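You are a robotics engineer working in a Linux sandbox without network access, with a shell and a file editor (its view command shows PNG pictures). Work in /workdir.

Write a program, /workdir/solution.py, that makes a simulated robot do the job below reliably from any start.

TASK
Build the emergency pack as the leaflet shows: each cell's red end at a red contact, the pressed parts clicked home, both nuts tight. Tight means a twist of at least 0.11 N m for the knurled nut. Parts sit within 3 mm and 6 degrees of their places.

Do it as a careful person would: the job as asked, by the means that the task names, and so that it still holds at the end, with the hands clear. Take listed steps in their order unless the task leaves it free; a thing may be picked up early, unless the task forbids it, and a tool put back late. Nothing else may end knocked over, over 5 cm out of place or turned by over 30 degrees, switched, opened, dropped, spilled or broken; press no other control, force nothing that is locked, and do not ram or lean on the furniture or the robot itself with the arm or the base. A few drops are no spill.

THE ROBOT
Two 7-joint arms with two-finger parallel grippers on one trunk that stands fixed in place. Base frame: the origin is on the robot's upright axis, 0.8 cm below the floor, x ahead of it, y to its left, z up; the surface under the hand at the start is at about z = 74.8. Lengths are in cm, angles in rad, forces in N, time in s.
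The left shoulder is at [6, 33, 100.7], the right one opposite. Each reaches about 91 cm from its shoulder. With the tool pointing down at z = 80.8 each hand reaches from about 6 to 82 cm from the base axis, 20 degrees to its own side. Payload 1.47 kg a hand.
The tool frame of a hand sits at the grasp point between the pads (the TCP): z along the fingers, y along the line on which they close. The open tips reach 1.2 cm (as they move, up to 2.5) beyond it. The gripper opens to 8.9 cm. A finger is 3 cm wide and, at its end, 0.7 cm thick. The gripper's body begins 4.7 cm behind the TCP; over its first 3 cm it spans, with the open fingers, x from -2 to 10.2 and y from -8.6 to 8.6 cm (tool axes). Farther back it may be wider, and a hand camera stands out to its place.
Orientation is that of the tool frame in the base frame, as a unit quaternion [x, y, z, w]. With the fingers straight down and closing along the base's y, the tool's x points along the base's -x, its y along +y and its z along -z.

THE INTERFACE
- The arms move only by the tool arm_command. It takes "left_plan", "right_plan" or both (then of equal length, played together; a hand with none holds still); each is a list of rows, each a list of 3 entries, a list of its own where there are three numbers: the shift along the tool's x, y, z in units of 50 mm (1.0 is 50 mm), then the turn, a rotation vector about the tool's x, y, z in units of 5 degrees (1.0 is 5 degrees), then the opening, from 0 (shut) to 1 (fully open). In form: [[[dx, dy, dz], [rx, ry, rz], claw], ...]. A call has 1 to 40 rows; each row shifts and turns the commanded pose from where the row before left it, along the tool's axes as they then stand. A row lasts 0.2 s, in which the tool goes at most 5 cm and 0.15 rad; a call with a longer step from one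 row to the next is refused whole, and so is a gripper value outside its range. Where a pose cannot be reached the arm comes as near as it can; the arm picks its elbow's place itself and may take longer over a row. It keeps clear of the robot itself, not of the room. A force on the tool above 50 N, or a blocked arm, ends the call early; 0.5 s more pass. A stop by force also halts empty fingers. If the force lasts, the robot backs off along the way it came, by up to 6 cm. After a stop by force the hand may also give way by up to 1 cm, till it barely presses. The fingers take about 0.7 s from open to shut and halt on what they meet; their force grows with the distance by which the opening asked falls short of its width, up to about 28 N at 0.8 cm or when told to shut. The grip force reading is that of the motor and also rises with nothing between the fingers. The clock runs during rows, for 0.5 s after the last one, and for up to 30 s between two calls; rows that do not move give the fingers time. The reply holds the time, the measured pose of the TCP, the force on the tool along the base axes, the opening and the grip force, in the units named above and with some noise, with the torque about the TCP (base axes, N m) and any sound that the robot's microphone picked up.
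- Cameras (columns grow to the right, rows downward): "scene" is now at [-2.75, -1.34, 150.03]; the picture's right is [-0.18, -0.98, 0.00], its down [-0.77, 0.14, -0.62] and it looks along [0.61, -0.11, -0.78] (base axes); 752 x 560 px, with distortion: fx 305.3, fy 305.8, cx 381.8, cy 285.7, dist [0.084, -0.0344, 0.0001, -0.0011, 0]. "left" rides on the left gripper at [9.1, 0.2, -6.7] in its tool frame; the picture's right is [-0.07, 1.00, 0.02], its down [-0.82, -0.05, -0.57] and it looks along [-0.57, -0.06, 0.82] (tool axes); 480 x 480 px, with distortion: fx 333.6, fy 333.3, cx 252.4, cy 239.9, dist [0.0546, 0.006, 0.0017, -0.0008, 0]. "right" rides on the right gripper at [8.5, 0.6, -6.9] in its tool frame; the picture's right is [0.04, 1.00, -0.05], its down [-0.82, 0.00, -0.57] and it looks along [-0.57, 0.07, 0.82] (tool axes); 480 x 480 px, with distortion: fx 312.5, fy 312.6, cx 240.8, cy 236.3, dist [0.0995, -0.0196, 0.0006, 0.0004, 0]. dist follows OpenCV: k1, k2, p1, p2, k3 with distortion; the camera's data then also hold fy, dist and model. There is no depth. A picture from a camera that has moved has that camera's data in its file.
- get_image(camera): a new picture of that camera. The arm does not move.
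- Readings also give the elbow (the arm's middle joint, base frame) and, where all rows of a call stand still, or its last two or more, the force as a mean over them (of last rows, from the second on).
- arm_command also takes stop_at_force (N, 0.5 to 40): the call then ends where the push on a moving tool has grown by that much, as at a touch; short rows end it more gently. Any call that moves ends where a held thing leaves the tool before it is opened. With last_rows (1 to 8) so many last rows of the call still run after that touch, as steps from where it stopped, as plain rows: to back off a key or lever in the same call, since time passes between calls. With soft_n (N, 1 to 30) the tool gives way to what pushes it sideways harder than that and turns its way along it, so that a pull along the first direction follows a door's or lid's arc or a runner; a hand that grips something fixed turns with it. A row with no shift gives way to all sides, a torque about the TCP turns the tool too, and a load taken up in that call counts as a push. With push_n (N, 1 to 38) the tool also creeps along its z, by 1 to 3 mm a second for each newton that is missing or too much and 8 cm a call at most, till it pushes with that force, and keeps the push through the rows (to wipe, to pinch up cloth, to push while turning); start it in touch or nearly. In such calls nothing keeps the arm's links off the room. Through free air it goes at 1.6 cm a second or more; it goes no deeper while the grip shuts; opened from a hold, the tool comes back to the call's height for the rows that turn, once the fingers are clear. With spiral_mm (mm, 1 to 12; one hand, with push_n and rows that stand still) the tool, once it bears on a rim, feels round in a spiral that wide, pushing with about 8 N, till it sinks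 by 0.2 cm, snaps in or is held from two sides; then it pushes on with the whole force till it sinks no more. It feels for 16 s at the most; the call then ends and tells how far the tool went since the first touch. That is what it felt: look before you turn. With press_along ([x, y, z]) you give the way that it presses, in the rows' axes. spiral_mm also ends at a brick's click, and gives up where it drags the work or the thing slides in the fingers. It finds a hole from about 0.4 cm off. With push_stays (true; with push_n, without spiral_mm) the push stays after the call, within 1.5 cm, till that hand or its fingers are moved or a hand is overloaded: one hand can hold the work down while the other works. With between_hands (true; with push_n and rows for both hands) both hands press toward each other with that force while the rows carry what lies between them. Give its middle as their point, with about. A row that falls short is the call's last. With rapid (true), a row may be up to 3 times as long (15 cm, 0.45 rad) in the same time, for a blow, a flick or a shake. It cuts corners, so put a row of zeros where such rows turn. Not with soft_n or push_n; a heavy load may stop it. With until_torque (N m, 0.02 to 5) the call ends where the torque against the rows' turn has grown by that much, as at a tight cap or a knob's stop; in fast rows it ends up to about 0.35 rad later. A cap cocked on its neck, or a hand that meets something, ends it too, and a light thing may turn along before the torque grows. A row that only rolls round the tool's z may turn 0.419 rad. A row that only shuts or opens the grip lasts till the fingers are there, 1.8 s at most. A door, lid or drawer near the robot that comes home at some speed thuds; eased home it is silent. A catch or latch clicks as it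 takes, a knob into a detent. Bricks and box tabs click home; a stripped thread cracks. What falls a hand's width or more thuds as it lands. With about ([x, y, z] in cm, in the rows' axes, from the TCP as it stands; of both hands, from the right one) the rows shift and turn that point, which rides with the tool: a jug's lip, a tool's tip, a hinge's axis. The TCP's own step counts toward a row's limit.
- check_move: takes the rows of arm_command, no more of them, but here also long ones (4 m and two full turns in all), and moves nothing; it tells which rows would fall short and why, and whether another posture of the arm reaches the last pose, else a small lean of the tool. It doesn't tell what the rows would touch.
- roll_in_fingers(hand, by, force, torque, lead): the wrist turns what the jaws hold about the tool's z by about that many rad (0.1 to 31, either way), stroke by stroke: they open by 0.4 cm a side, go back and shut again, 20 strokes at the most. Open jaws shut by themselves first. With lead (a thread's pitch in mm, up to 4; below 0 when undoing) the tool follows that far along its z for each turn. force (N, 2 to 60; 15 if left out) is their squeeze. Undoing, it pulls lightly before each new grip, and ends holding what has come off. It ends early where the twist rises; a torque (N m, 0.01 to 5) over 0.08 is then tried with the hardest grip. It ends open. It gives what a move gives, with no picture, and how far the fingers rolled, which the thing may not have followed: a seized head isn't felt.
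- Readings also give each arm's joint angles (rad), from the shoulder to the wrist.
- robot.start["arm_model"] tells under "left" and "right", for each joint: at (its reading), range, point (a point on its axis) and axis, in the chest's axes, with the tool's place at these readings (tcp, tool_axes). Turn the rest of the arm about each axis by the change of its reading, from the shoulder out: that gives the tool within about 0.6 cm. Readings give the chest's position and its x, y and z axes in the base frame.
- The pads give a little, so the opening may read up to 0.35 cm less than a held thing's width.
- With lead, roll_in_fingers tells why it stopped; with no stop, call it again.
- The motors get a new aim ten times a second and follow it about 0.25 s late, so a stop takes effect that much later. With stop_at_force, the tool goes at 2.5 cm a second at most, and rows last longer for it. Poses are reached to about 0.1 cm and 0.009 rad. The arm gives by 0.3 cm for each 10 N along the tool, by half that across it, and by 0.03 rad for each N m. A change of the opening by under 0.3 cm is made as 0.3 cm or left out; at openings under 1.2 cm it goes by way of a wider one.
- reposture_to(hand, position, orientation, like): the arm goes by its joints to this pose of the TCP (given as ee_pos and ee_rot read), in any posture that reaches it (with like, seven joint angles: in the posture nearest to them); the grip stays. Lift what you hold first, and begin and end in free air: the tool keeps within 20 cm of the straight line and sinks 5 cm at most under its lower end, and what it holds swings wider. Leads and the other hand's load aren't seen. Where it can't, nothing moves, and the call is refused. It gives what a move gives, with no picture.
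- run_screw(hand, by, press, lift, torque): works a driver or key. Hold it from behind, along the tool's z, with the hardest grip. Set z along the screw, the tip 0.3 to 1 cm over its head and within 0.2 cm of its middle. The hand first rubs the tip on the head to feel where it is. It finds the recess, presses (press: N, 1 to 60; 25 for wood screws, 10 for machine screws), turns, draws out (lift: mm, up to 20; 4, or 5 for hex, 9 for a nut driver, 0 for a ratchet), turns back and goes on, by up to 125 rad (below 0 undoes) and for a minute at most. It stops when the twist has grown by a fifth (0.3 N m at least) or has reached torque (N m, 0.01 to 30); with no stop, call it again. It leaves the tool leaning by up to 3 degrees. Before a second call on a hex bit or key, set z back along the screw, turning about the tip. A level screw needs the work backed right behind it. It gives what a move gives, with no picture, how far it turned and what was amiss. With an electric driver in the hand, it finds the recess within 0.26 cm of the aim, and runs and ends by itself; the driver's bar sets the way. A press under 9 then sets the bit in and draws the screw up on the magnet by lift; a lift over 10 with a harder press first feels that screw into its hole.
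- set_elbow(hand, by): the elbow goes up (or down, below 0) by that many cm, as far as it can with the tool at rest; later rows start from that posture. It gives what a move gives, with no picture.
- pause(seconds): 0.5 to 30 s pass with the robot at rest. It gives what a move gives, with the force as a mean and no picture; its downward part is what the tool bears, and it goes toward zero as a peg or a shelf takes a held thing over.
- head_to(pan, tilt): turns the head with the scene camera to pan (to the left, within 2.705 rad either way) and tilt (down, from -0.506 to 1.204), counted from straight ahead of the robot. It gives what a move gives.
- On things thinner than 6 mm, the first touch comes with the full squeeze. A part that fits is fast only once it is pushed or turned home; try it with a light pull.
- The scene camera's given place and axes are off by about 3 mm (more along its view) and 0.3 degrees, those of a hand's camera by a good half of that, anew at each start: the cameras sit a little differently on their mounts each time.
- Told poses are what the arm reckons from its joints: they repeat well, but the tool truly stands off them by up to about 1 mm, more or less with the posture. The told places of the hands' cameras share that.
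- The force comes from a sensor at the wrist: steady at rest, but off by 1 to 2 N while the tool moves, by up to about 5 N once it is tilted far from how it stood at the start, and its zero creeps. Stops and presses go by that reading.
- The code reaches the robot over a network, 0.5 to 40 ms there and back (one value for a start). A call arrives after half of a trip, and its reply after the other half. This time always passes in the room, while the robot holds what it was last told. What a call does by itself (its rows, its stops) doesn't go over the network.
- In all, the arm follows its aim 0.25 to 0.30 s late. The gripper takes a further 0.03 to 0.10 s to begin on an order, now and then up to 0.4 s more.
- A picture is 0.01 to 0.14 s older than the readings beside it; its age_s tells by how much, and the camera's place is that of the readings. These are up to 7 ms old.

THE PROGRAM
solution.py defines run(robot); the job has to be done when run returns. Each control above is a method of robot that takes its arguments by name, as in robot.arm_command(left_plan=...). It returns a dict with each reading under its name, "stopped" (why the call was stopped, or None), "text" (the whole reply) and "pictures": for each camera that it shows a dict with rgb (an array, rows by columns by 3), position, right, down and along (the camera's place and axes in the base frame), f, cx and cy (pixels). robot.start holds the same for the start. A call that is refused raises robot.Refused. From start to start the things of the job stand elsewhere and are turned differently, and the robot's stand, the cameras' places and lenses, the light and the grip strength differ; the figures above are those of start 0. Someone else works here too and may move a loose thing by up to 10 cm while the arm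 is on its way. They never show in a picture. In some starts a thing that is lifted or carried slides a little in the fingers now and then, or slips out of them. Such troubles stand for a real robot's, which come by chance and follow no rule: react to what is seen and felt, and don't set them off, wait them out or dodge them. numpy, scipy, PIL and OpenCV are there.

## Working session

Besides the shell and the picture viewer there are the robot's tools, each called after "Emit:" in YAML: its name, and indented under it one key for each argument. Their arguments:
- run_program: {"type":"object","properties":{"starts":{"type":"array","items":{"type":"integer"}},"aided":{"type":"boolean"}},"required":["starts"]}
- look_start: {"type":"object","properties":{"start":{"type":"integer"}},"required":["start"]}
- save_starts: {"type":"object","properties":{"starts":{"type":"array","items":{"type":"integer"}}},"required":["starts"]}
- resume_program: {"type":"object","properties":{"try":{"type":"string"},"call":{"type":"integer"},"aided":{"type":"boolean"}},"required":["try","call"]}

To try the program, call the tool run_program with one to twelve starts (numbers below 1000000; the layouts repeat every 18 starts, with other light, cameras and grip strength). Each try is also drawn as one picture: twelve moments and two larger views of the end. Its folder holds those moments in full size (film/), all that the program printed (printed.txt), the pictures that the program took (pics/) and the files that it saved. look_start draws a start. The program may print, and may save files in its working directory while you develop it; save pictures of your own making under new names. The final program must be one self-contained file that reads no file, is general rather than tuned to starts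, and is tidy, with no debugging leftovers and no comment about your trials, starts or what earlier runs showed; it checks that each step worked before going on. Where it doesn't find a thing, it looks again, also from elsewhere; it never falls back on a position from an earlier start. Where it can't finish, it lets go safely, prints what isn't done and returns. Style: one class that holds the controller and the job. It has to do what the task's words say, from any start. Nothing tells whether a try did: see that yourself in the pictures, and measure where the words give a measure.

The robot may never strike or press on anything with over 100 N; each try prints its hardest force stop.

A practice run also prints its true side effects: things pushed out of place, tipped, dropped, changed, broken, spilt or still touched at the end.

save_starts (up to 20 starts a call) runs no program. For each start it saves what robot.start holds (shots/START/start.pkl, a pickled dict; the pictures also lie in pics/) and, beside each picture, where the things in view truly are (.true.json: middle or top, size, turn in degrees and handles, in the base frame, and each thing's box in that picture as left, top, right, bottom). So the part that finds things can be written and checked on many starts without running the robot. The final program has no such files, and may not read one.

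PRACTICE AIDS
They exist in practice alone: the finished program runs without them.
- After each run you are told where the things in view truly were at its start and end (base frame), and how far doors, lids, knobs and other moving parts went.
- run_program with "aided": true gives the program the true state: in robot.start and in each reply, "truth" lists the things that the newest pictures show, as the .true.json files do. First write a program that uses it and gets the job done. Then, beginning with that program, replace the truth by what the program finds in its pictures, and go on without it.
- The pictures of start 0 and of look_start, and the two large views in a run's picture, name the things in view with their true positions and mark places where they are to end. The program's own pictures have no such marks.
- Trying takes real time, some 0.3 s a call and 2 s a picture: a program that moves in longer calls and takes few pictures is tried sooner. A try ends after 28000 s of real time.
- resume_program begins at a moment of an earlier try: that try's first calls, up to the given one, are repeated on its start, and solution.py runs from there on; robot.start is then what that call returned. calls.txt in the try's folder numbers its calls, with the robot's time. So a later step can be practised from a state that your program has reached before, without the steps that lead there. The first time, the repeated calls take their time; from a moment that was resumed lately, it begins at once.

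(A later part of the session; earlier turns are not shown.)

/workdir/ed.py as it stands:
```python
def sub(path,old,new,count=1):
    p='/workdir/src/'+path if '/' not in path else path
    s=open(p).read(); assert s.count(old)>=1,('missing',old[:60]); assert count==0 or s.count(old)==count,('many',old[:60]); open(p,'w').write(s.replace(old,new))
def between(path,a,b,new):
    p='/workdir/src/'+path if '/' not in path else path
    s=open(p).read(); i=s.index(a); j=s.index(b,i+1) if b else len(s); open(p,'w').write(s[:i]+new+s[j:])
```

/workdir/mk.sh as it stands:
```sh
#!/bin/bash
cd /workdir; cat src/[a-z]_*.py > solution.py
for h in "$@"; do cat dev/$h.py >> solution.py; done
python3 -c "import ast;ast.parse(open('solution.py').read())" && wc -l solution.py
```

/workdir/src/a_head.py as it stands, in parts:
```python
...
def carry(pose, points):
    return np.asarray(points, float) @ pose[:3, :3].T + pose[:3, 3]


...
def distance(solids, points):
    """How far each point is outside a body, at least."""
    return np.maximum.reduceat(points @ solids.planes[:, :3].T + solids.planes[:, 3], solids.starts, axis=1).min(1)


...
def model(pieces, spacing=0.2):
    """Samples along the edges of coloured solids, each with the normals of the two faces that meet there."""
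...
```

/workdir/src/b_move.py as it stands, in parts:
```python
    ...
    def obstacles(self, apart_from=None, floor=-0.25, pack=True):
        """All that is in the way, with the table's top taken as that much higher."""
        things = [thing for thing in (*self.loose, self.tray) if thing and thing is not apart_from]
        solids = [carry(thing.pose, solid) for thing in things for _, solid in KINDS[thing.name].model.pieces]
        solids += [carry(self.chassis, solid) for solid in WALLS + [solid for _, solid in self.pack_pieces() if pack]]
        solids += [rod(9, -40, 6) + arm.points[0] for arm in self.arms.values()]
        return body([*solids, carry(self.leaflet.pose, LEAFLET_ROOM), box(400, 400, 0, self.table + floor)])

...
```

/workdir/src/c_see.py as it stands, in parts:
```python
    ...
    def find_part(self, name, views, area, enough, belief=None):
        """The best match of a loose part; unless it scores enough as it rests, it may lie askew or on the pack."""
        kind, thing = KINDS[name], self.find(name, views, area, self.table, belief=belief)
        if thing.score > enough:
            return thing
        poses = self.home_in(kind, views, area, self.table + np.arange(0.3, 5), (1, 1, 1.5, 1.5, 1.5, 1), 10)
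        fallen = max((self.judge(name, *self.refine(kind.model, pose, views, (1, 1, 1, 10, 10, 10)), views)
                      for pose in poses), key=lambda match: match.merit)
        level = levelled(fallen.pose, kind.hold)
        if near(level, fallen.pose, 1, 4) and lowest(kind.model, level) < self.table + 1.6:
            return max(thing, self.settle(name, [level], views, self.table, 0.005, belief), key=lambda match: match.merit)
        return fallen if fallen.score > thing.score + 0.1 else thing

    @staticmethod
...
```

```bash
cd /workdir && (OMP_NUM_THREADS=1 timeout 560 python3 t4.py 017_start36 017_start42 017_start44 017_start45 > /tmp/a.txt 2>&1 & OMP_NUM_THREADS=1 timeout 560 python3 t4.py 017_start47 017_start49 017_start50 016_start11 > /tmp/b.txt 2>&1; wait); cat /tmp/a.txt /tmp/b.txt; ./mk.sh harness
```

```text
017_start36 20 fuse (63.34,-24.96,74.72 yaw 13.3 tilt 90) sc 0.92 lead 0.06 [-0.04  0.11  0.03] (14.0, 90) 0.5s
017_start36 32 cell (64.06,28.42,74.73 yaw 6.3 tilt 0) sc 0.87 lead 0.51 [-0.01  0.01  0.43] (6.0, 144) 0.4s
017_start36 34 cell (64.00,28.39,74.74 yaw 6.1 tilt 0) sc 0.83 lead 0.36 [-0.08 -0.02  0.44] (6.0, 144) 0.4s
017_start36 42 cell (45.83,2.42,74.23 yaw -29.8 tilt 0) sc 0.74 lead 0.04 [-0.23  0.06  0.03] (-30.0, 0) 0.6s
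017_start36 47 cell (45.70,2.50,74.24 yaw -30.1 tilt 0) sc 0.74 lead 0.27 [-0.16  0.13  0.03] (-30.0, 0) 0.6s
017_start36 56 mains terminal (59.97,10.55,79.21 yaw 27.1 tilt 71) sc 0.91 lead 0.06 [-3.92  4.56  3.75] (-83.0, 0) 2.3s
017_start36 72 hood (70.61,2.46,74.28 yaw 83.1 tilt 0) sc 0.88 lead 0.48 [-0.09 -0.83 -0.01] (83.0, 0) 0.5s
017_start36 boa.86+.5 boa.86+.5 fus.90+.4 fus.97+.5 cel.86+.5 mai.97+.3 mai.90+.3 mai.94+.3 lam.98+.3 but.94+.3 but.93+.3 but.95+.3 cov.96+.4 cov.93+.4 nut.89+.5 nut.78+.3
017_start42 54 cell (67.43,31.01,74.14 yaw -57.0 tilt 0) sc 0.91 lead 0.50 [-0.11  0.07  0.23] (-57.0, 71) 0.4s
017_start42 110 cover (38.95,1.06,76.52 yaw 68.8 tilt 180) sc 0.95 lead 0.00 [-0.05 -0.04  0.04] (69.0, 180) 1.0s
017_start42 112 cover (38.96,1.05,76.53 yaw -111.2 tilt 180) sc 0.97 lead 0.00 [-0.04 -0.05  0.05] (69.0, 180) 1.1s
017_start42 114 cover (45.68,2.82,76.41 yaw -30.1 tilt 90) sc 0.98 lead 0.04 [ 0.08 -0.01  0.04] (150.0, 90) 1.1s
017_start42 boa.89+.5 17fus:LOST.53 fus.86+.4 fus.84+.5 fus.84+.5 fus.82+.5 fus.83+.5 cel.84+.4 mai.97+.3 mai.83+.3 mai.84+.3 lam.99+.3 lam.98+.3 lam.99+.3 hoo.96+.6 hoo.98+.4 but.97+.3 cov.97+.4 cov.97+.4 cov.97+.4 cov.97+.3 cov.97+.4 nut.87+.5 nut.89+.5 nut.85+.5
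017_start44 34 cell (64.59,26.57,74.85 yaw -72.1 tilt 0) sc 0.79 lead 0.07 [-0.04  0.24  0.05] (-72.0, 0) 0.7s
017_start44 46 cell (84.89,38.19,74.84 yaw -80.2 tilt 0) sc 0.90 lead 0.56 [-0.02  0.17  0.44] (-81.0, 38) 0.3s
017_start44 48 cell (45.29,0.98,74.84 yaw -120.2 tilt 0) sc 0.72 lead 0.27 [0.03 0.15 0.44] (-120.0, 36) 0.5s
017_start44 96 nut (73.96,-14.64,74.85 yaw 19.5 tilt 0) sc 0.81 lead 0.30 [0.06 0.16 0.05] (123.0, 0) 0.6s
017_start44 boa.86+.5 fus.93+.1 fus.89+.4 fus.80+.5 fus.78+.3 32cel:LOST.54 mai.95+.3 lam.92+.3 lam.97+.3 hoo.99+.4 hoo.98+.4 but.94+.3 but.96+.3 cov.93+.4 cov.93+.4 nut.91+.5 nut.86+.5 nut.84+.4
017_start45 17 fuse (77.11,-10.14,75.24 yaw 50.9 tilt 90) sc 0.93 lead 0.05 [-0.13 -0.07  0.06] (51.0, 90) 0.5s
017_start45 27 cell (70.37,58.73,74.75 yaw -172.0 tilt 0) sc 0.77 lead 0.22 [ 0.05 -0.06  0.15] (-172.0, 94) 0.6s
017_start45 43 cell (79.96,60.10,74.76 yaw -172.3 tilt 0) sc 0.83 lead 0.33 [ 0.04 -0.09  0.16] (-172.0, 94) 0.3s
017_start45 45 cell (48.16,-1.75,74.75 yaw 120.0 tilt 0) sc 0.77 lead 0.22 [-0.   -0.11  0.15] (120.0, 98) 0.6s
017_start45 boa.91+.5 fus.93+.4 fus.94+.5 29cel:LOST.28 cel.76+.2 mai.97+.3 mai.98+.3 lam.97+.3 lam.97+.3 hoo.96+.4 but.99+.3 cov.88+.4 cov.85+.4 nut.81+.4 nut.88+.5 nut.85+.5
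017_start47 17 fuse (70.48,-19.09,74.46 yaw 51.3 tilt 90) sc 0.89 lead 0.00 [ 0.04 -0.01 -0.02] (-129.0, 90) 0.5s
017_start47 35 cell (67.57,33.75,73.98 yaw 176.3 tilt 0) sc 0.87 lead 0.55 [ 0.15 -0.05  0.28] (176.0, 36) 0.4s
017_start47 37 cell (46.92,-0.67,73.97 yaw 149.8 tilt 0) sc 0.79 lead 0.29 [-0.01 -0.11  0.27] (150.0, 36) 0.6s
017_start47 boa.85+.5 fus.89+.2 fus.81+.4 fus.90+.5 cel.82+.4 mai.87+.3 mai.90+.3 mai.93+.3 lam.95+.3 lam.95+.3 hoo.94+.8 but.96+.3 cov.95+.4 cov.91+.4 cov.95+.4 nut.86+.5 nut.91+.6 nut.75+.3
017_start49 boa.86+.5 fus.90+.4 fus.88+.3 fus.90+.4 fus.85+.5 cel.85+.3 cel.76+.2 cel.84+.4 mai.95+.3 mai.93+.3 lam.99+.3 hoo.98+.6 but.97+.3 cov.96+.4 cov.96+.4 nut.88+.5 nut.81+.5
017_start50 17 fuse (51.58,2.73,73.80 yaw 175.8 tilt 90) sc 0.91 lead 0.42 [ 0.15  0.19 -0.08] (176.0, 90) 0.5s
017_start50 19 fuse (46.08,-0.96,73.32 yaw 59.9 tilt 0) sc 0.82 lead 0.50 [ 0.18  0.14 -0.08] (60.0, 0) 0.5s
017_start50 31 cell (68.41,31.18,73.31 yaw 148.5 tilt 0) sc 0.75 lead 0.25 [ 0.18  0.04 -0.09] (148.0, 0) 0.6s
017_start50 51 hood (71.69,14.30,73.33 yaw 81.8 tilt 0) sc 0.98 lead 0.78 [ 0.09  0.2  -0.08] (-98.0, 0) 0.5s
017_start50 57 button (49.64,47.91,73.31 yaw 3.2 tilt 0) sc 0.97 lead 0.31 [ 0.04  0.21 -0.09] (-38.0, 0) 0.5s
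017_start50 63 cover (55.36,-16.31,73.32 yaw -135.5 tilt 0) sc 0.90 lead 0.40 [ 0.16  0.09 -0.09] (-136.0, 0) 0.9s
017_start50 boa.91+.5 cel.83+.4 mai.93+.3 lam.88+.3 lam.98+.3 69cov:LOST.50 cov.93+.4 nut.84+.5 nut.89+.5 nut.85+.5
016_start11 31 cell (67.53,33.93,74.61 yaw 176.2 tilt 0) sc 0.76 lead 0.24 [0.11 0.12 0.31] (176.0, 36) 0.6s
016_start11 33 cell (47.06,-0.58,74.61 yaw 150.2 tilt 0) sc 0.78 lead 0.24 [ 0.03 -0.02  0.3 ] (150.0, 36) 0.5s
016_start11 boa.87+.5 fus.94+.4 fus.95+.5 cel.69+.2 mai.85+.3
1380 solution.py
```

```bash
cd /workdir && cat > x.py <<'E'
from ed import *
sub('c_see.py','''        return fallen if fallen.score > thing.score + 0.1 else thing
''','''        borne = distance(self.obstacles(floor=0), carry(fallen.pose, kind.model.points)).min() < 0.6
        return fallen if borne and fallen.score > thing.score + 0.1 else thing
''')
E
python3 x.py; ./mk.sh harness; rm -rf src_020; cp -r src src_020
```

```text
1381 solution.py
```

Emit:
run_program:
  starts: [39,40,41,51,34,35,25,19,20,30,21,23]
  aided: true

```text
start 39: the program ran to its end; ended at 1700 s after 923 calls; force stops 0; side effects: none; picture: runs/020_start39/film.png
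truly, at the start (base frame, cm): end cover middle [57.7, -9.6, 76.0], turned 48.0 degrees; end cover middle [54.6, 7.8, 76.0], turned 87.0 degrees; charger board middle [82.6, 31.9, 75.6], turned -89.0 degrees; plug-in fuse middle [71.9, 36.3, 75.3], turned -152.0 degrees; battery cell middle [66.7, 34.0, 75.7], turned -176.0 degrees; battery cell middle [88.2, 41.0, 75.7], turned 49.0 degrees; mains terminal middle [70.8, -24.2, 75.5], turned -28.0 degrees; lamp terminal middle [66.0, 54.9, 75.5], turned -44.0 degrees; long hood middle [56.3, 26.5, 76.6], turned -82.0 degrees; test button middle [68.4, -12.7, 75.4], turned -26.0 degrees; knurled nut middle [79.9, 7.4, 75.9], turned 90.0 degrees; knurled nut middle [74.5, -14.5, 75.9], turned 107.0 degrees; pack chassis middle [67.3, 11.7, 77.4], turned -84.0 degrees
truly, at the end (base frame, cm): end cover middle [68.6, -2.2, 77.1], turned -84.0 degrees; end cover middle [66.0, 25.5, 77.1], turned 95.0 degrees; long hood middle [67.3, 11.7, 77.7], turned -85.0 degrees; test button middle [67.3, 11.7, 79.5], turned -13.0 degrees; knurled nut middle [65.9, 26.5, 79.4], turned 46.0 degrees; knurled nut middle [68.7, -3.2, 79.4], turned -44.0 degrees
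board: it does not find its way into its seat
cell: it slipped out of the fingers
mains terminal: it slipped out of the fingers
nut: it slipped out of the fingers
nut: it does not find its way into its seat
The pack is built.

start 40: the program ran to its end; ended at 1320 s after 695 calls; force stops 0; side effects: none; picture: runs/020_start40/film.png
truly, at the start (base frame, cm): end cover middle [46.2, 4.3, 75.9], turned -88.0 degrees; end cover middle [66.6, 21.7, 75.9], turned 35.0 degrees; charger board middle [60.8, 33.4, 75.8], turned 167.0 degrees; plug-in fuse middle [47.7, 16.7, 75.2], turned -76.0 degrees; battery cell middle [68.1, -31.8, 75.5], turned 132.0 degrees; battery cell middle [74.0, 46.6, 75.6], turned 172.0 degrees; mains terminal middle [75.1, -16.7, 75.4], turned 43.0 degrees; lamp terminal middle [66.6, -13.9, 75.4], turned 35.0 degrees; long hood middle [75.2, 1.8, 76.5], turned 95.0 degrees; test button middle [73.8, 18.2, 75.3], turned 148.0 degrees; knurled nut middle [47.9, -18.1, 75.8], turned 70.0 degrees; knurled nut middle [64.8, -26.5, 75.8], turned -110.0 degrees
truly, at the end (base frame, cm): end cover middle [60.7, -15.5, 77.0], turned -89.0 degrees; end cover middle [60.5, 12.3, 77.0], turned 89.0 degrees; long hood middle [60.6, -1.6, 77.6], turned 90.0 degrees; test button middle [60.6, -1.6, 79.4], turned 116.0 degrees; knurled nut middle [60.6, 13.3, 79.3], turned 105.0 degrees; knurled nut middle [60.7, -16.5, 79.3], turned -133.0 degrees
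cover: stopped in row 8 (left hand): the held thing left the tool; the commanded pose is now the measured one
cover: it slipped out of the fingers
cover: it slid in the fingers
The pack is built.

start 41: the program ran to its end; ended at 1682 s after 891 calls; force stops 0; side effects: none; picture: runs/020_start41/film.png
truly, at the start (base frame, cm): end cover middle [48.4, -21.6, 75.2], turned -95.0 degrees; end cover middle [61.1, -43.3, 75.2], turned -126.0 degrees; charger board middle [46.9, 16.3, 74.9], turned 136.0 degrees; plug-in fuse middle [66.9, -31.6, 74.5], turned 36.0 degrees; battery cell middle [54.4, 24.7, 74.9], turned -142.0 degrees; battery cell middle [64.2, 22.4, 74.9], turned 118.0 degrees; mains terminal middle [74.8, 20.4, 74.8], turned 84.0 degrees; lamp terminal middle [82.0, -32.9, 74.8], turned -63.0 degrees; long hood middle [69.7, 1.2, 75.9], turned -92.0 degrees; test button middle [80.0, 14.2, 74.6], turned -79.0 degrees; knurled nut middle [75.1, -13.1, 75.1], turned 59.0 degrees; knurled nut middle [71.7, -27.7, 75.1], turned -6.0 degrees; pack chassis middle [62.2, -4.4, 76.6], turned -95.0 degrees
truly, at the end (base frame, cm): end cover middle [63.3, 9.5, 76.3], turned 85.0 degrees; end cover middle [61.0, -18.3, 76.3], turned -95.0 degrees; long hood middle [62.2, -4.4, 77.0], turned -95.0 degrees; test button middle [62.2, -4.4, 78.7], turned -156.0 degrees; knurled nut middle [63.5, 10.4, 78.6], turned -2.0 degrees; knurled nut middle [60.8, -19.2, 78.6], turned -14.0 degrees
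fuse: it slipped out of the fingers
fuse: it slipped out of the fingers
fuse: it is not to be seen on the bench
cell: it slipped out of the fingers
mains terminal: the fingers did not close on it
hood: it slid in the fingers
The pack is built.

start 51: the program ran to its end; ended at 1068 s after 541 calls; force stops 0; side effects: none; picture: runs/020_start51/film.png
truly, at the start (base frame, cm): end cover middle [73.8, 54.2, 74.4], turned -18.0 degrees; end cover middle [54.4, -13.7, 74.4], turned -5.0 degrees; charger board middle [43.1, 41.8, 74.0], turned -94.0 degrees; plug-in fuse middle [35.9, -27.7, 73.7], turned -142.0 degrees; battery cell middle [67.5, 29.6, 74.1], turned -132.0 degrees; battery cell middle [68.0, 40.0, 74.4], turned 108.0 degrees; mains terminal middle [74.3, 1.9, 74.0], turned -139.0 degrees; lamp terminal middle [54.2, -25.4, 74.0], turned 48.0 degrees; long hood middle [67.1, 10.9, 75.1], turned 101.0 degrees; test button middle [72.9, 18.8, 73.8], turned -165.0 degrees; knurled nut middle [46.5, 10.2, 74.3], turned 5.0 degrees; knurled nut middle [67.2, -7.8, 74.3], turned -70.0 degrees; pack chassis middle [57.0, 11.5, 75.8], turned -89.0 degrees
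truly, at the end (base frame, cm): end cover middle [56.7, 25.3, 75.5], turned 91.0 degrees; end cover middle [57.2, -2.5, 75.5], turned -89.0 degrees; long hood middle [57.0, 11.4, 76.2], turned 91.0 degrees; test button middle [57.0, 11.4, 77.9], turned 165.0 degrees; knurled nut middle [56.7, 26.3, 77.8], turned 29.0 degrees; knurled nut middle [57.2, -3.5, 77.8], turned -105.0 degrees
The pack is built.

start 34: the program ran to its end; ended at 1245 s after 617 calls; force stops 0; side effects: none; picture: runs/020_start34/film.png
truly, at the start (base frame, cm): end cover middle [46.0, -17.3, 75.3], turned 49.0 degrees; end cover middle [67.8, -20.1, 75.3], turned -90.0 degrees; charger board middle [73.3, 18.2, 75.0], turned -107.0 degrees; plug-in fuse middle [65.5, -14.6, 74.6], turned 6.0 degrees; battery cell middle [52.7, 52.0, 75.0], turned 96.0 degrees; battery cell middle [67.0, 53.8, 75.0], turned -6.0 degrees; mains terminal middle [75.7, -22.5, 74.9], turned 44.0 degrees; lamp terminal middle [76.4, -1.4, 74.9], turned 60.0 degrees; long hood middle [38.4, 33.0, 76.0], turned -146.0 degrees; test button middle [69.0, 27.8, 74.7], turned 167.0 degrees; knurled nut middle [77.1, 6.1, 75.2], turned -79.0 degrees; knurled nut middle [47.3, -0.6, 75.2], turned -77.0 degrees; pack chassis middle [59.9, 9.2, 76.7], turned -85.0 degrees
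truly, at the end (base frame, cm): end cover middle [58.6, 22.9, 76.4], turned 95.0 degrees; end cover middle [61.0, -4.8, 76.4], turned -85.0 degrees; long hood middle [59.8, 9.1, 77.1], turned -85.0 degrees; test button middle [59.8, 9.1, 78.9], turned 123.0 degrees; knurled nut middle [58.5, 24.0, 78.7], turned -4.0 degrees; knurled nut middle [61.1, -5.7, 78.7], turned -108.0 degrees
cell: it slipped out of the fingers
cell: it is not where it was seen
The pack is built.

start 35: the program ran to its end; ended at 1177 s after 622 calls; force stops 0; side effects: none; picture: runs/020_start35/film.png
truly, at the start (base frame, cm): end cover middle [47.5, -31.8, 75.6], turned 59.0 degrees; end cover middle [70.4, -29.6, 75.6], turned 112.0 degrees; charger board middle [42.5, 7.7, 75.2], turned -148.0 degrees; plug-in fuse middle [43.3, 15.6, 74.9], turned 2.0 degrees; battery cell middle [49.8, 44.5, 75.3], turned -125.0 degrees; battery cell middle [68.1, 41.2, 75.6], turned -76.0 degrees; mains terminal middle [52.7, -27.6, 75.1], turned 123.0 degrees; lamp terminal middle [53.0, 33.3, 75.1], turned -96.0 degrees; long hood middle [74.3, 14.7, 76.2], turned -78.0 degrees; test button middle [45.5, -1.2, 75.0], turned 57.0 degrees; knurled nut middle [78.0, -8.5, 75.5], turned 25.0 degrees; knurled nut middle [80.2, -28.6, 75.5], turned -53.0 degrees; pack chassis middle [63.5, 0.7, 77.0], turned -83.0 degrees
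truly, at the end (base frame, cm): end cover middle [65.1, -13.2, 76.7], turned -83.0 degrees; end cover middle [61.8, 14.4, 76.7], turned 97.0 degrees; long hood middle [63.5, 0.6, 77.3], turned -83.0 degrees; test button middle [63.5, 0.6, 79.1], turned 98.0 degrees; knurled nut middle [61.8, 15.4, 79.0], turned 18.0 degrees; knurled nut middle [65.2, -14.2, 79.0], turned -101.0 degrees
fuse: the fingers did not close on it
The pack is built.

start 25: the program ran to its end; ended at 1058 s after 540 calls; force stops 0; side effects: none; picture: runs/020_start25/film.png
truly, at the start (base frame, cm): end cover middle [56.3, 33.6, 74.8], turned -51.0 degrees; end cover middle [62.8, -36.3, 74.8], turned -118.0 degrees; charger board middle [73.2, -29.6, 74.4], turned 33.0 degrees; plug-in fuse middle [42.2, -31.0, 74.1], turned -62.0 degrees; battery cell middle [53.2, 20.6, 74.5], turned 46.0 degrees; battery cell middle [68.5, 32.9, 75.0], turned 92.0 degrees; mains terminal middle [73.6, -17.8, 74.3], turned -1.0 degrees; lamp terminal middle [43.1, 16.9, 74.3], turned 117.0 degrees; long hood middle [70.4, 9.0, 75.4], turned 93.0 degrees; test button middle [43.9, -15.5, 74.2], turned 167.0 degrees; knurled nut middle [69.5, 24.2, 74.7], turned -125.0 degrees; knurled nut middle [71.4, -9.6, 74.7], turned 55.0 degrees; pack chassis middle [60.6, -2.0, 76.2], turned -88.0 degrees
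truly, at the end (base frame, cm): end cover middle [59.9, 11.9, 75.9], turned 93.0 degrees; end cover middle [61.3, -15.9, 75.9], turned -88.0 degrees; long hood middle [60.6, -2.0, 76.5], turned 93.0 degrees; test button middle [60.6, -2.0, 78.3], turned 174.0 degrees; knurled nut middle [59.9, 12.9, 78.2], turned -159.0 degrees; knurled nut middle [61.3, -16.9, 78.2], turned 10.0 degrees
The pack is built.

start 19: the program ran to its end; ended at 1220 s after 621 calls; force stops 0; side effects: none; picture: runs/020_start19/film.png
truly, at the start (base frame, cm): end cover middle [57.5, -24.3, 74.6], turned 59.0 degrees; end cover middle [69.1, -32.7, 74.6], turned 102.0 degrees; charger board middle [59.6, 31.1, 74.2], turned 153.0 degrees; plug-in fuse middle [65.9, 28.1, 73.9], turned -124.0 degrees; battery cell middle [69.2, 38.8, 74.7], turned -67.0 degrees; battery cell middle [90.7, 31.2, 74.2], turned 33.0 degrees; mains terminal middle [75.4, -13.9, 74.1], turned -123.0 degrees; lamp terminal middle [75.7, -5.0, 74.1], turned 99.0 degrees; long hood middle [73.7, 12.4, 75.2], turned -94.0 degrees; test button middle [52.4, 3.0, 74.0], turned 132.0 degrees; knurled nut middle [35.6, -14.4, 74.5], turned -132.0 degrees; knurled nut middle [72.3, -21.3, 74.5], turned -176.0 degrees; pack chassis middle [62.9, 4.0, 76.0], turned -95.0 degrees
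truly, at the end (base frame, cm): end cover middle [64.0, 17.8, 75.7], turned 85.0 degrees; end cover middle [61.7, -9.9, 75.7], turned -95.0 degrees; long hood middle [62.8, 4.0, 76.3], turned -95.0 degrees; test button middle [62.8, 4.0, 78.1], turned 137.0 degrees; knurled nut middle [64.1, 18.8, 78.0], turned -147.0 degrees; knurled nut middle [61.6, -10.8, 78.0], turned 150.0 degrees
lamp terminal: it is not where it was seen
The pack is built.

start 20: the program ran to its end; ended at 1101 s after 556 calls; force stops 0; side effects: none; picture: runs/020_start20/film.png
truly, at the start (base frame, cm): end cover middle [45.8, -31.8, 74.3], turned 88.0 degrees; end cover middle [50.6, -8.8, 74.3], turned 122.0 degrees; charger board middle [45.3, 33.3, 73.9], turned 166.0 degrees; plug-in fuse middle [73.3, 26.1, 73.6], turned -128.0 degrees; battery cell middle [68.7, 33.3, 74.0], turned 68.0 degrees; battery cell middle [75.2, 34.4, 74.0], turned -112.0 degrees; mains terminal middle [88.2, 36.7, 73.9], turned -34.0 degrees; lamp terminal middle [72.6, -8.6, 73.9], turned 21.0 degrees; long hood middle [70.9, 8.3, 75.0], turned -78.0 degrees; test button middle [46.6, 5.0, 73.7], turned 120.0 degrees; knurled nut middle [52.3, 12.6, 74.2], turned -38.0 degrees; knurled nut middle [66.2, -13.7, 74.2], turned -26.0 degrees; pack chassis middle [61.4, 9.7, 75.7], turned -91.0 degrees
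truly, at the end (base frame, cm): end cover middle [61.3, -4.3, 75.4], turned -90.0 degrees; end cover middle [61.5, 23.6, 75.4], turned 90.0 degrees; long hood middle [61.4, 9.7, 76.1], turned -90.0 degrees; test button middle [61.4, 9.7, 77.8], turned 134.0 degrees; knurled nut middle [61.5, 24.6, 77.7], turned -44.0 degrees; knurled nut middle [61.3, -5.2, 77.7], turned -34.0 degrees
The pack is built.

start 30: the program ran to its end; ended at 1147 s after 595 calls; force stops 0; side effects: none; picture: runs/020_start30/film.png
truly, at the start (base frame, cm): end cover middle [34.5, -15.4, 74.5], turned 143.0 degrees; end cover middle [46.6, -15.7, 74.5], turned 69.0 degrees; charger board middle [64.9, 37.4, 74.1], turned 27.0 degrees; plug-in fuse middle [88.6, 26.2, 73.8], turned 160.0 degrees; battery cell middle [63.9, 28.5, 74.2], turned -69.0 degrees; battery cell middle [78.1, 13.9, 74.2], turned -98.0 degrees; mains terminal middle [49.3, 0.2, 74.0], turned -128.0 degrees; lamp terminal middle [67.2, -38.9, 74.0], turned 119.0 degrees; long hood middle [73.9, -14.1, 75.1], turned 81.0 degrees; test button middle [58.2, -35.3, 73.9], turned -141.0 degrees; knurled nut middle [52.7, -6.0, 74.4], turned -10.0 degrees; knurled nut middle [76.4, -46.9, 74.4], turned -73.0 degrees; pack chassis middle [62.5, -8.5, 75.9], turned -97.0 degrees
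truly, at the end (base frame, cm): end cover middle [64.2, 5.3, 75.6], turned 83.0 degrees; end cover middle [60.9, -22.4, 75.6], turned -97.0 degrees; long hood middle [62.5, -8.5, 76.2], turned 83.0 degrees; test button middle [62.5, -8.5, 78.0], turned -133.0 degrees; knurled nut middle [64.3, 6.2, 77.9], turned -9.0 degrees; knurled nut middle [60.7, -23.3, 77.9], turned -1.0 degrees
lamp terminal: it slid in the fingers
cover: it slid in the fingers
The pack is built.

start 21: the program ran to its end; ended at 1486 s after 791 calls; force stops 0; side effects: none; picture: runs/020_start21/film.png
truly, at the start (base frame, cm): end cover middle [57.7, -9.6, 74.5], turned 48.0 degrees; end cover middle [54.6, 7.8, 74.5], turned 87.0 degrees; charger board middle [82.6, 31.9, 74.2], turned -89.0 degrees; plug-in fuse middle [71.9, 36.3, 73.8], turned -152.0 degrees; battery cell middle [66.7, 34.0, 74.2], turned -176.0 degrees; battery cell middle [88.2, 41.0, 74.2], turned 49.0 degrees; mains terminal middle [70.8, -24.2, 74.1], turned -28.0 degrees; lamp terminal middle [66.0, 54.9, 74.1], turned -44.0 degrees; long hood middle [56.3, 26.5, 75.2], turned -82.0 degrees; test button middle [68.4, -12.7, 73.9], turned -26.0 degrees; knurled nut middle [79.9, 7.4, 74.4], turned 90.0 degrees; knurled nut middle [74.5, -14.5, 74.4], turned 107.0 degrees; pack chassis middle [67.3, 11.7, 75.9], turned -84.0 degrees
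truly, at the end (base frame, cm): end cover middle [68.8, -2.1, 75.6], turned -84.0 degrees; end cover middle [65.8, 25.5, 75.6], turned 96.0 degrees; long hood middle [67.3, 11.7, 76.3], turned -84.0 degrees; test button middle [67.3, 11.7, 78.1], turned -10.0 degrees; knurled nut middle [65.8, 26.5, 77.9], turned 87.0 degrees; knurled nut middle [68.8, -3.1, 77.9], turned 84.0 degrees
board: it slipped out of the fingers
cell: it slipped out of the fingers
hood: it slid in the fingers
cover: stopped in row 2 (right hand): the held thing left the tool; the commanded pose is now the measured one
cover: it slipped out of the fingers
The pack is built.

start 23: the program ran to its end; ended at 1234 s after 639 calls; force stops 0; side effects: none; picture: runs/020_start23/film.png
truly, at the start (base frame, cm): end cover middle [49.3, -11.7, 74.4], turned -95.0 degrees; end cover middle [62.0, -33.4, 74.4], turned -126.0 degrees; charger board middle [47.8, 26.3, 74.0], turned 136.0 degrees; plug-in fuse middle [67.8, -21.6, 73.7], turned 36.0 degrees; battery cell middle [55.4, 34.6, 74.1], turned -142.0 degrees; battery cell middle [65.1, 32.4, 74.1], turned 118.0 degrees; mains terminal middle [75.8, 30.3, 73.9], turned 84.0 degrees; lamp terminal middle [82.9, -23.0, 73.9], turned -63.0 degrees; long hood middle [70.6, 11.2, 75.0], turned -92.0 degrees; test button middle [81.0, 24.2, 73.8], turned -79.0 degrees; knurled nut middle [76.0, -3.2, 74.3], turned 59.0 degrees; knurled nut middle [72.6, -17.7, 74.3], turned -6.0 degrees; pack chassis middle [63.1, 5.6, 75.8], turned -95.0 degrees
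truly, at the end (base frame, cm): end cover middle [64.3, 19.4, 75.5], turned 85.0 degrees; end cover middle [61.8, -8.3, 75.5], turned -95.0 degrees; long hood middle [63.0, 5.5, 76.2], turned -95.0 degrees; test button middle [63.0, 5.5, 77.9], turned 150.0 degrees; knurled nut middle [64.4, 20.4, 77.8], turned 76.0 degrees; knurled nut middle [61.7, -9.3, 77.8], turned 0.0 degrees
hood: it slid in the fingers
button: it slipped out of the fingers
The pack is built.
```

```bash
cd /workdir; python3 sm.py 020
```

```text
020_start19 S iL:boa+22 iL(0,-10)iL:fus+20 iiL:cel+12 iL(22,62)iiR:cel+12 iR(0,0)iL:mai+18 i!S iR(0,10)iR:lam+22 iL:hoo+16 iL:but+19 iR(0,0)iL:cov iR:cov2 iL:nut iR:nut 621/104 t1220 end 12 real 1581
      255/44 t397 OFF right (0.00,-0.02,0.21 yaw -0.3 tilt 0.2) [0.25 1.1 0.05 0.7 -0.04 1.34 -2.29]
      312/52 t476 inspect lamp terminal right (75.49,-5.05,73.41 yaw 99.3 tilt 0.0) d 0.0 sc [-0.52] err [6.99 -0.35 0.01] tyaw 108.0 ttilt 0
      312/52 t476 TROUBLE lamp terminal it is not where it was seen
020_start20 S iiL:boa+28 iL(0,-10)iL:fus+14 iL:cel+13 iL:cel+13 iL(0,45)iL:mai+29 iR(0,0)iR:lam+11 iL:hoo+21 iL:but+20 iL:cov iR:cov12 iL:nut iR:nut 556/90 t1101 end 12 real 1458
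020_start21 S iL(0,22)!S iL(0,10)iL:boa+24 iL(0,-10)iL:fus+20 iL(0,45)!S iL(0,45)iL:cel+10 iL:cel+12 iR(0,0)iL:mai+23 iL(0,0)iR:lam+14 iL!iL:hoo+15 iR(45,0)iL:but+18 iL:cov iR!S iR(0,-10)iR:cov iL(37,22)iL:nut iR:nut2 791/128 t1486 end 12 real 1799
      58/12 t108 | stopped (left hand): the held thing left the tool; the commanded pose is now the measured one [-0.5 3.8 0. ] w 0.0 z 84.92
      58/12 t108 TROUBLE board it slipped out of the fingers
      213/36 t344 | stopped in row 4 (left hand): the held thing left the tool; the commanded pose is now the measured one [-0.5 0. 0.2] w 0.0 z 83.68
      213/36 t344 TROUBLE cell it slipped out of the fingers
      266/46 t434 inspect cell left (47.34,-1.96,73.37 yaw -60.0 tilt 0.0) d 0.9 sc [0.81] err [-0.1 0.11 0.37] tyaw -60.0 ttilt 41
      341/58 t538 OFF right (-0.04,-0.05,0.20 yaw -0.0 tilt 0.2) [0.12 0.73 0.02 1.36 -0.02 1.06 -0.93]
      372/63 t582 held mains terminal second [0.07 -0. 0.07] [-0. -0.3 0. ] sup 0.94 err [0.04 -0.06 
      471/77 t724 held hood second [0.25 -0.01 0.25] [0.1 -0.7 0.1] sup 0.77 err [-0.06 -0.03 0.31] t
      471/77 t724 TROUBLE hood it slid in the fingers
      619/100 t939 | stopped in row 2 (right hand): the held thing left the tool; the commanded pose is now the measured one [0.2 -0.2 -0.3] w 2.48 z 84.33
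      619/100 t939 TROUBLE cover stopped in row 2 (right hand): the held thing left the tool; the commanded pose is now the measured one
020_start23 S iL:boa+21 iR(0,-10)iL:fus+13 iL:cel+15 iL:cel+12 iL:mai+24 iR(0,-22)iR:lam+24 iL!iL:hoo+20 iL(22,-10)iL!S iiL(0,-10)iL:but+21 iL:cov iR:cov iR(22,10)iL:nut iR:nut 639/108 t1234 end 12 real 1563
      323/55 t480 held hood second [0.22 -0. 0.21] [-0.1 0. 0.1] sup 0.83 err [0.01 0.18 0.32] tyaw -
      323/55 t480 TROUBLE hood it slid in the fingers
      403/66 t598 TROUBLE button it slipped out of the fingers
      419/68 t622 | heard: thud [0.1 -0.5 0. ] w 8.83 z 106.66
020_start25 S iR:boa6+16 iiR(0,-10)iL:fus+12 iL:cel+11 iR:cel+10 iR(0,0)iL:mai+27 iR:lam+23 iL:hoo+16 iL:but6+16 iL:cov iR:cov iL:nut iR:nut 540/88 t1058 end 12 real 1386
      42/10 t66 table 73.70 [73.6] [0.07 0.02 0.14]
      171/29 t270 OFF left (0.01,0.02,0.20 yaw -0.3 tilt 0.3) [0.29 1.1 0.51 0.85 -0.47 1.29 -0.84]
      234/40 t350 inspect mains terminal right (73.72,-17.80,73.95 yaw -0.5 tilt 0.0) d 0.3 sc [0.96] err [0.12 -0. 0.35] tyaw -1.0 ttilt 0
      516/84 t883 inspect nut right (71.43,-9.62,73.95 yaw 90.7 tilt 0.0) d 0.0 sc [0.84] err [0.03 -0.02 0.35] tyaw 55.0 ttilt 0
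020_start30 S iL:boa+26 iL(0,62)iL:fus+20 iL(0,0)iR:cel+11 iL(0,10)iR:cel+12 iL:mai+27 iR!iR:lam+14 iR:hoo+26 iR:but2+21 iL!iL:cov iR:cov iL:nut2 iR:nut5 595/98 t1147 end 12 real 1513
      318/51 t475 held lamp terminal second [0.1 -0. 0.1] [-0. -1.7 0. ] sup 0.73 err [-0.04 -0.01 0.
      318/51 t475 TROUBLE lamp terminal it slid in the fingers
      336/54 t503 OFF right (0.07,-0.05,0.19 yaw 0.2 tilt 0.2) [-0.12 0.6 0.03 1.58 -0.02 0.96 -2.16]
      448/74 t647 held cover second [0.1 0.02 0.12] [0.1 2.7 0.1] sup 0.66 err [-0.03 -0.03 0.37] tya
      448/74 t647 TROUBLE cover it slid in the fingers
020_start34 S iL:boa+16 iR(0,-10)iL:fus+17 iL!S iL:cel+11 i!S iL:cel+10 iR(0,0)iL:mai+31 iR(0,-22)iR:lam+11 iL:hoo+22 iL:but+17 iL:cov iR:cov iL(37,-10)iL:nut3 iR:nut2 617/107 t1245 end 12 real 1577
      148/27 t242 | stopped in row 2 (left hand): the held thing left the tool; the commanded pose is now the measured one [0.3 0.4 0.2] w 0.0 z 84.97
      148/27 t242 TROUBLE cell it slipped out of the fingers
      209/39 t336 OFF left (-0.16,0.12,-0.04 yaw 0.3 tilt 0.1) [-0.32 0.23 -0.01 2.11 0. 0.8 1.36]
      213/41 t339 inspect cell left (52.66,51.85,74.08 yaw 96.8 tilt 0.0) d 0.0 sc [-0.43] err [7.07 5.77 0.18] tyaw 16.0 ttilt 24
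      213/41 t339 TROUBLE cell it is not where it was seen
      246/49 t393 inspect cell left (45.15,45.76,74.08 yaw 15.7 tilt 0.0) d 0.1 sc [0.82] err [-0.22 -0.06 0.28] tyaw 15.0 ttilt 30
      285/55 t447 inspect mains terminal right (75.53,-22.54,74.33 yaw 44.5 tilt 0.0) d 0.3 sc [0.98] err [-0.17 -0.04 0.23] tyaw 44.0 ttilt 0
020_start35 S iL:boa+14 iL(0,-10)!iiL(0,-10)iL:fus+11 iL:cel+13 iL(0,0)iR:cel+11 iiR(0,0)iL:mai+25 iL(0,0)iR:lam+20 iL:hoo+28 iL:but+11 iR(0,0)iL:cov iR:cov iR(22,-10)iL:nut iR(7,-10)iR:nut 622/102 t1177 end 12 real 1513
      87/18 t139 TROUBLE fuse the fingers did not close on it
      185/36 t271 inspect cell left (68.15,41.09,74.89 yaw -76.3 tilt 8.7) d 0.6 sc [0.76] err [0.03 0.1 0.32] tyaw -76.0 ttilt 19
      209/38 t310 inspect cell right (49.91,5.15,74.43 yaw -60.1 tilt 0.0) d 0.1 sc [0.74] err [0.08 0.11 0.23] tyaw -60.0 ttilt 18
      421/71 t602 held button second [-0.05 0.01 -0.04] [0. -1.4 0. ] sup 0.83 err [-0.06 0.03 -0.01]
      537/88 t785 OFF right (0.00,0.03,0.20 yaw -0.1 tilt 0.2) [0.73 0.43 -0. 2.09 -0.24 0.5 -2.21]
      579/96 t979 inspect nut right (80.31,-28.67,74.43 yaw 66.6 tilt 0.0) d 0.0 sc [0.68] err [0.11 -0.07 0.03] tyaw -53.0 ttilt 0
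020_start39 S iL(0,22)iL:boa15!iL:boa+21 iL(0,-10)iL:fus+11 iL(0,45)iL:cel+11 iL!S iL:cel+10 iR(0,0)iL!S iL:mai+21 iL(0,0)iR:lam+25 iL:hoo+21 iR(37,0)iL:but+12 iL:cov iR:cov iiL(37,-22)iL:nut iiR!S iR(0,-22)iR:nut15!iR:nut7 923/139 t1700 end 12 real 2061
      52/12 t98 inspect board left (82.54,31.93,74.81 yaw -88.7 tilt 0.0) d 0.2 sc [0.69] err [-0.06 0.03 0.01] tyaw -89.0 ttilt 0
      83/17 t152 held board second [0.06 0. 0.06] [0. -2.3 -0.1] sup 0.57 err [-0.01 0.03 0.28] tyaw 
      128/17 t212 TROUBLE board it does not find its way into its seat
      233/33 t367 OFF left (0.19,0.06,-0.15 yaw -0.1 tilt 0.2) [0.03 1.26 -0.01 0.72 -0.84 0.8 1.38]
      292/42 t459 | stopped in row 1 (left hand): the held thing left the tool; the commanded pose is now the measured one [0.1 0.3 -0.5] w 0.0 z 82.91
      292/42 t459 TROUBLE cell it slipped out of the fingers
      391/59 t612 | stopped in row 2 (left hand): the held thing left the tool; the commanded pose is now the measured one [-0.1 0.7 -0.4] w 0.0 z 85.85
      391/59 t612 TROUBLE mains terminal it slipped out of the fingers
      734/115 t1273 OFF left (0.12,-0.09,0.15 yaw 0.1 tilt 0.1) [-0.22 0.09 0.27 1.45 -0.12 1.62 -1.29]
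      753/120 t1300 | stopped in row 2 (right hand): the held thing left the tool; the commanded pose is now the measured one [0.5 -0.2 0. ] w 0.0 z 85.80
      753/120 t1300 TROUBLE nut it slipped out of the fingers
      786/128 t1346 inspect nut right (70.41,-7.03,75.95 yaw -134.8 tilt 90.0) d 0.0 sc [0.63] err [-0.23 -0.27 0.02] tyaw -45.0 ttilt 90
      867/133 t1467 TROUBLE nut it does not find its way into its seat
020_start40 S iL(0,10)iL:boa+27 iL(0,-10)iL:fus+13 iL:cel+10 iR:cel+12 iR(0,0)iL:mai+27 iiR(0,-10)iR:lam+23 iL(0,22)iR:hoo+27 iL:but+19 iL!S iL(0,-10)iL:cov iR!iR:cov iL:nut3 iR:nut7 695/110 t1320 end 12 real 1672
      136/25 t223 held fuse second [0.07 -0. 0.07] [-0.1 2.4 0.1] sup 0.94 err [0.07 -0.11 0.2 ] tyaw
      155/28 t249 inspect cell left (73.99,46.52,74.70 yaw 172.2 tilt 0.0) d 0.2 sc [0.77] err [0.07 -0.09 0.4 ] tyaw 172.0 ttilt 133
      232/40 t358 OFF right (-0.07,0.07,0.23 yaw -0.1 tilt 0.2) [0.34 0.81 -0.04 1.15 0.04 1.18 2.63]
      262/45 t403 held mains terminal second [0.07 -0. 0.07] [-0.1 0.2 0.1] sup 0.92 err [-0.06 -0.05
      463/73 t682 | stopped in row 8 (left hand): the held thing left the tool; the commanded pose is now the measured one [0. -0.1 -0.7] w 1.8 z 85.67
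      463/73 t682 TROUBLE cover stopped in row 8 (left hand): the held thing left the tool; the commanded pose is now the measured one
      464/73 t682 | stopped in row 1 (left hand): the held thing left the tool; the commanded pose is now the measured one [-0.3 -0.1 -0.8] w 0.0 z 85.67
      572/92 t843 held cover second [0.11 -0.03 0.09] [-0.1 -1.3 -0. ] sup 0.61 err [0.05 0.01 0.5 ] 
      572/92 t843 TROUBLE cover it slid in the fingers
020_start41 S iL:boa2+28 iiR(0,-10)iR!S iL(0,-10)!S S iiL(0,-10)iL:fus+22 iL:cel+12 iL(0,0)iR!S iR:cel+11 iL!iiL(7,45)iL:mai4+24 iiR(0,-22)iR:lam9+18 iL!iL:hoo4+20 iL(15,-22)iR:but2+19 iL:cov2 iR:cov3 iR(45,-10)iL:nut iR:nut 891/143 t1682 end 12 real 2015
      41/10 t69 table 74.17 [74.0] [0.12 -0.03 0.12]
      138/23 t232 | stopped in row 5 (right hand): the held thing left the tool; the commanded pose is now the measured one [-0.3 -0.2 -0.1] w 0.0 z 85.09
      138/23 t232 TROUBLE fuse it slipped out of the fingers
      176/31 t299 | heard: thud / stopped in row 5 (left hand): the held thing left the tool; the commanded pose is now the measured one [0.7 0.3 0.1] w 0.0 z 93.40
      176/31 t299 TROUBLE fuse it slipped out of the fingers
      240/47 t408 inspect fuse left (29.63,11.68,75.16 yaw 102.0 tilt 90.0) d 0.1 sc [0.66] err [0.04 0.03 0.17] tyaw -78.0 ttilt 90
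      262/49 t442 inspect fuse left (46.34,0.22,74.17 yaw 119.6 tilt 0.0) d 0.1 sc [0.65] err [-0.06 0.02 0.17] tyaw -60.0 ttilt 0
      355/63 t576 inspect cell right (46.53,-0.01,74.17 yaw 89.9 tilt 0.0) d 0.1 sc [0.83] err [0.23 -0.08 0.17] tyaw 90.0 ttilt 0
      362/64 t587 | stopped in row 10 (right hand): the held thing left the tool; the commanded pose is now the measured one [-0.2 -0.1 0.3] w 0.0 z 85.15
      362/64 t587 TROUBLE cell it slipped out of the fingers
      395/72 t641 inspect cell right (49.79,-4.22,74.17 yaw 37.4 tilt 0.0) d 0.2 sc [0.83] err [0.13 -0.06 0.47] tyaw 38.0 ttilt 57
      435/78 t701 TROUBLE mains terminal the fingers did not close on it
      551/97 t867 held lamp terminal second [0.05 0. 0.05] [0. 0.6 -0. ] sup 0.75 err [0.17 -0.1 0.42
      615/103 t951 held hood second [0.15 0.04 0.14] [0. 0.9 -0.3] sup 0.58 err [0.04 0.07 0.42] tyaw
020_start51 S iL:boa+25 iiL(0,-10)iL:fus+16 iL(0,0)iL:cel+13 iL:cel+11 iL(0,10)iL:mai+28 iR:lam+28 iL:hoo+25 iL:but+17 iL:cov iR:cov2 iL:nut3 iR:nut 541/90 t1068 end 12 real 1422
      358/58 t519 OFF left (-0.03,0.08,0.19 yaw -0.1 tilt 0.1) [0.31 0.71 0.04 1.39 -0.03 1.04 -1.2 ]
```

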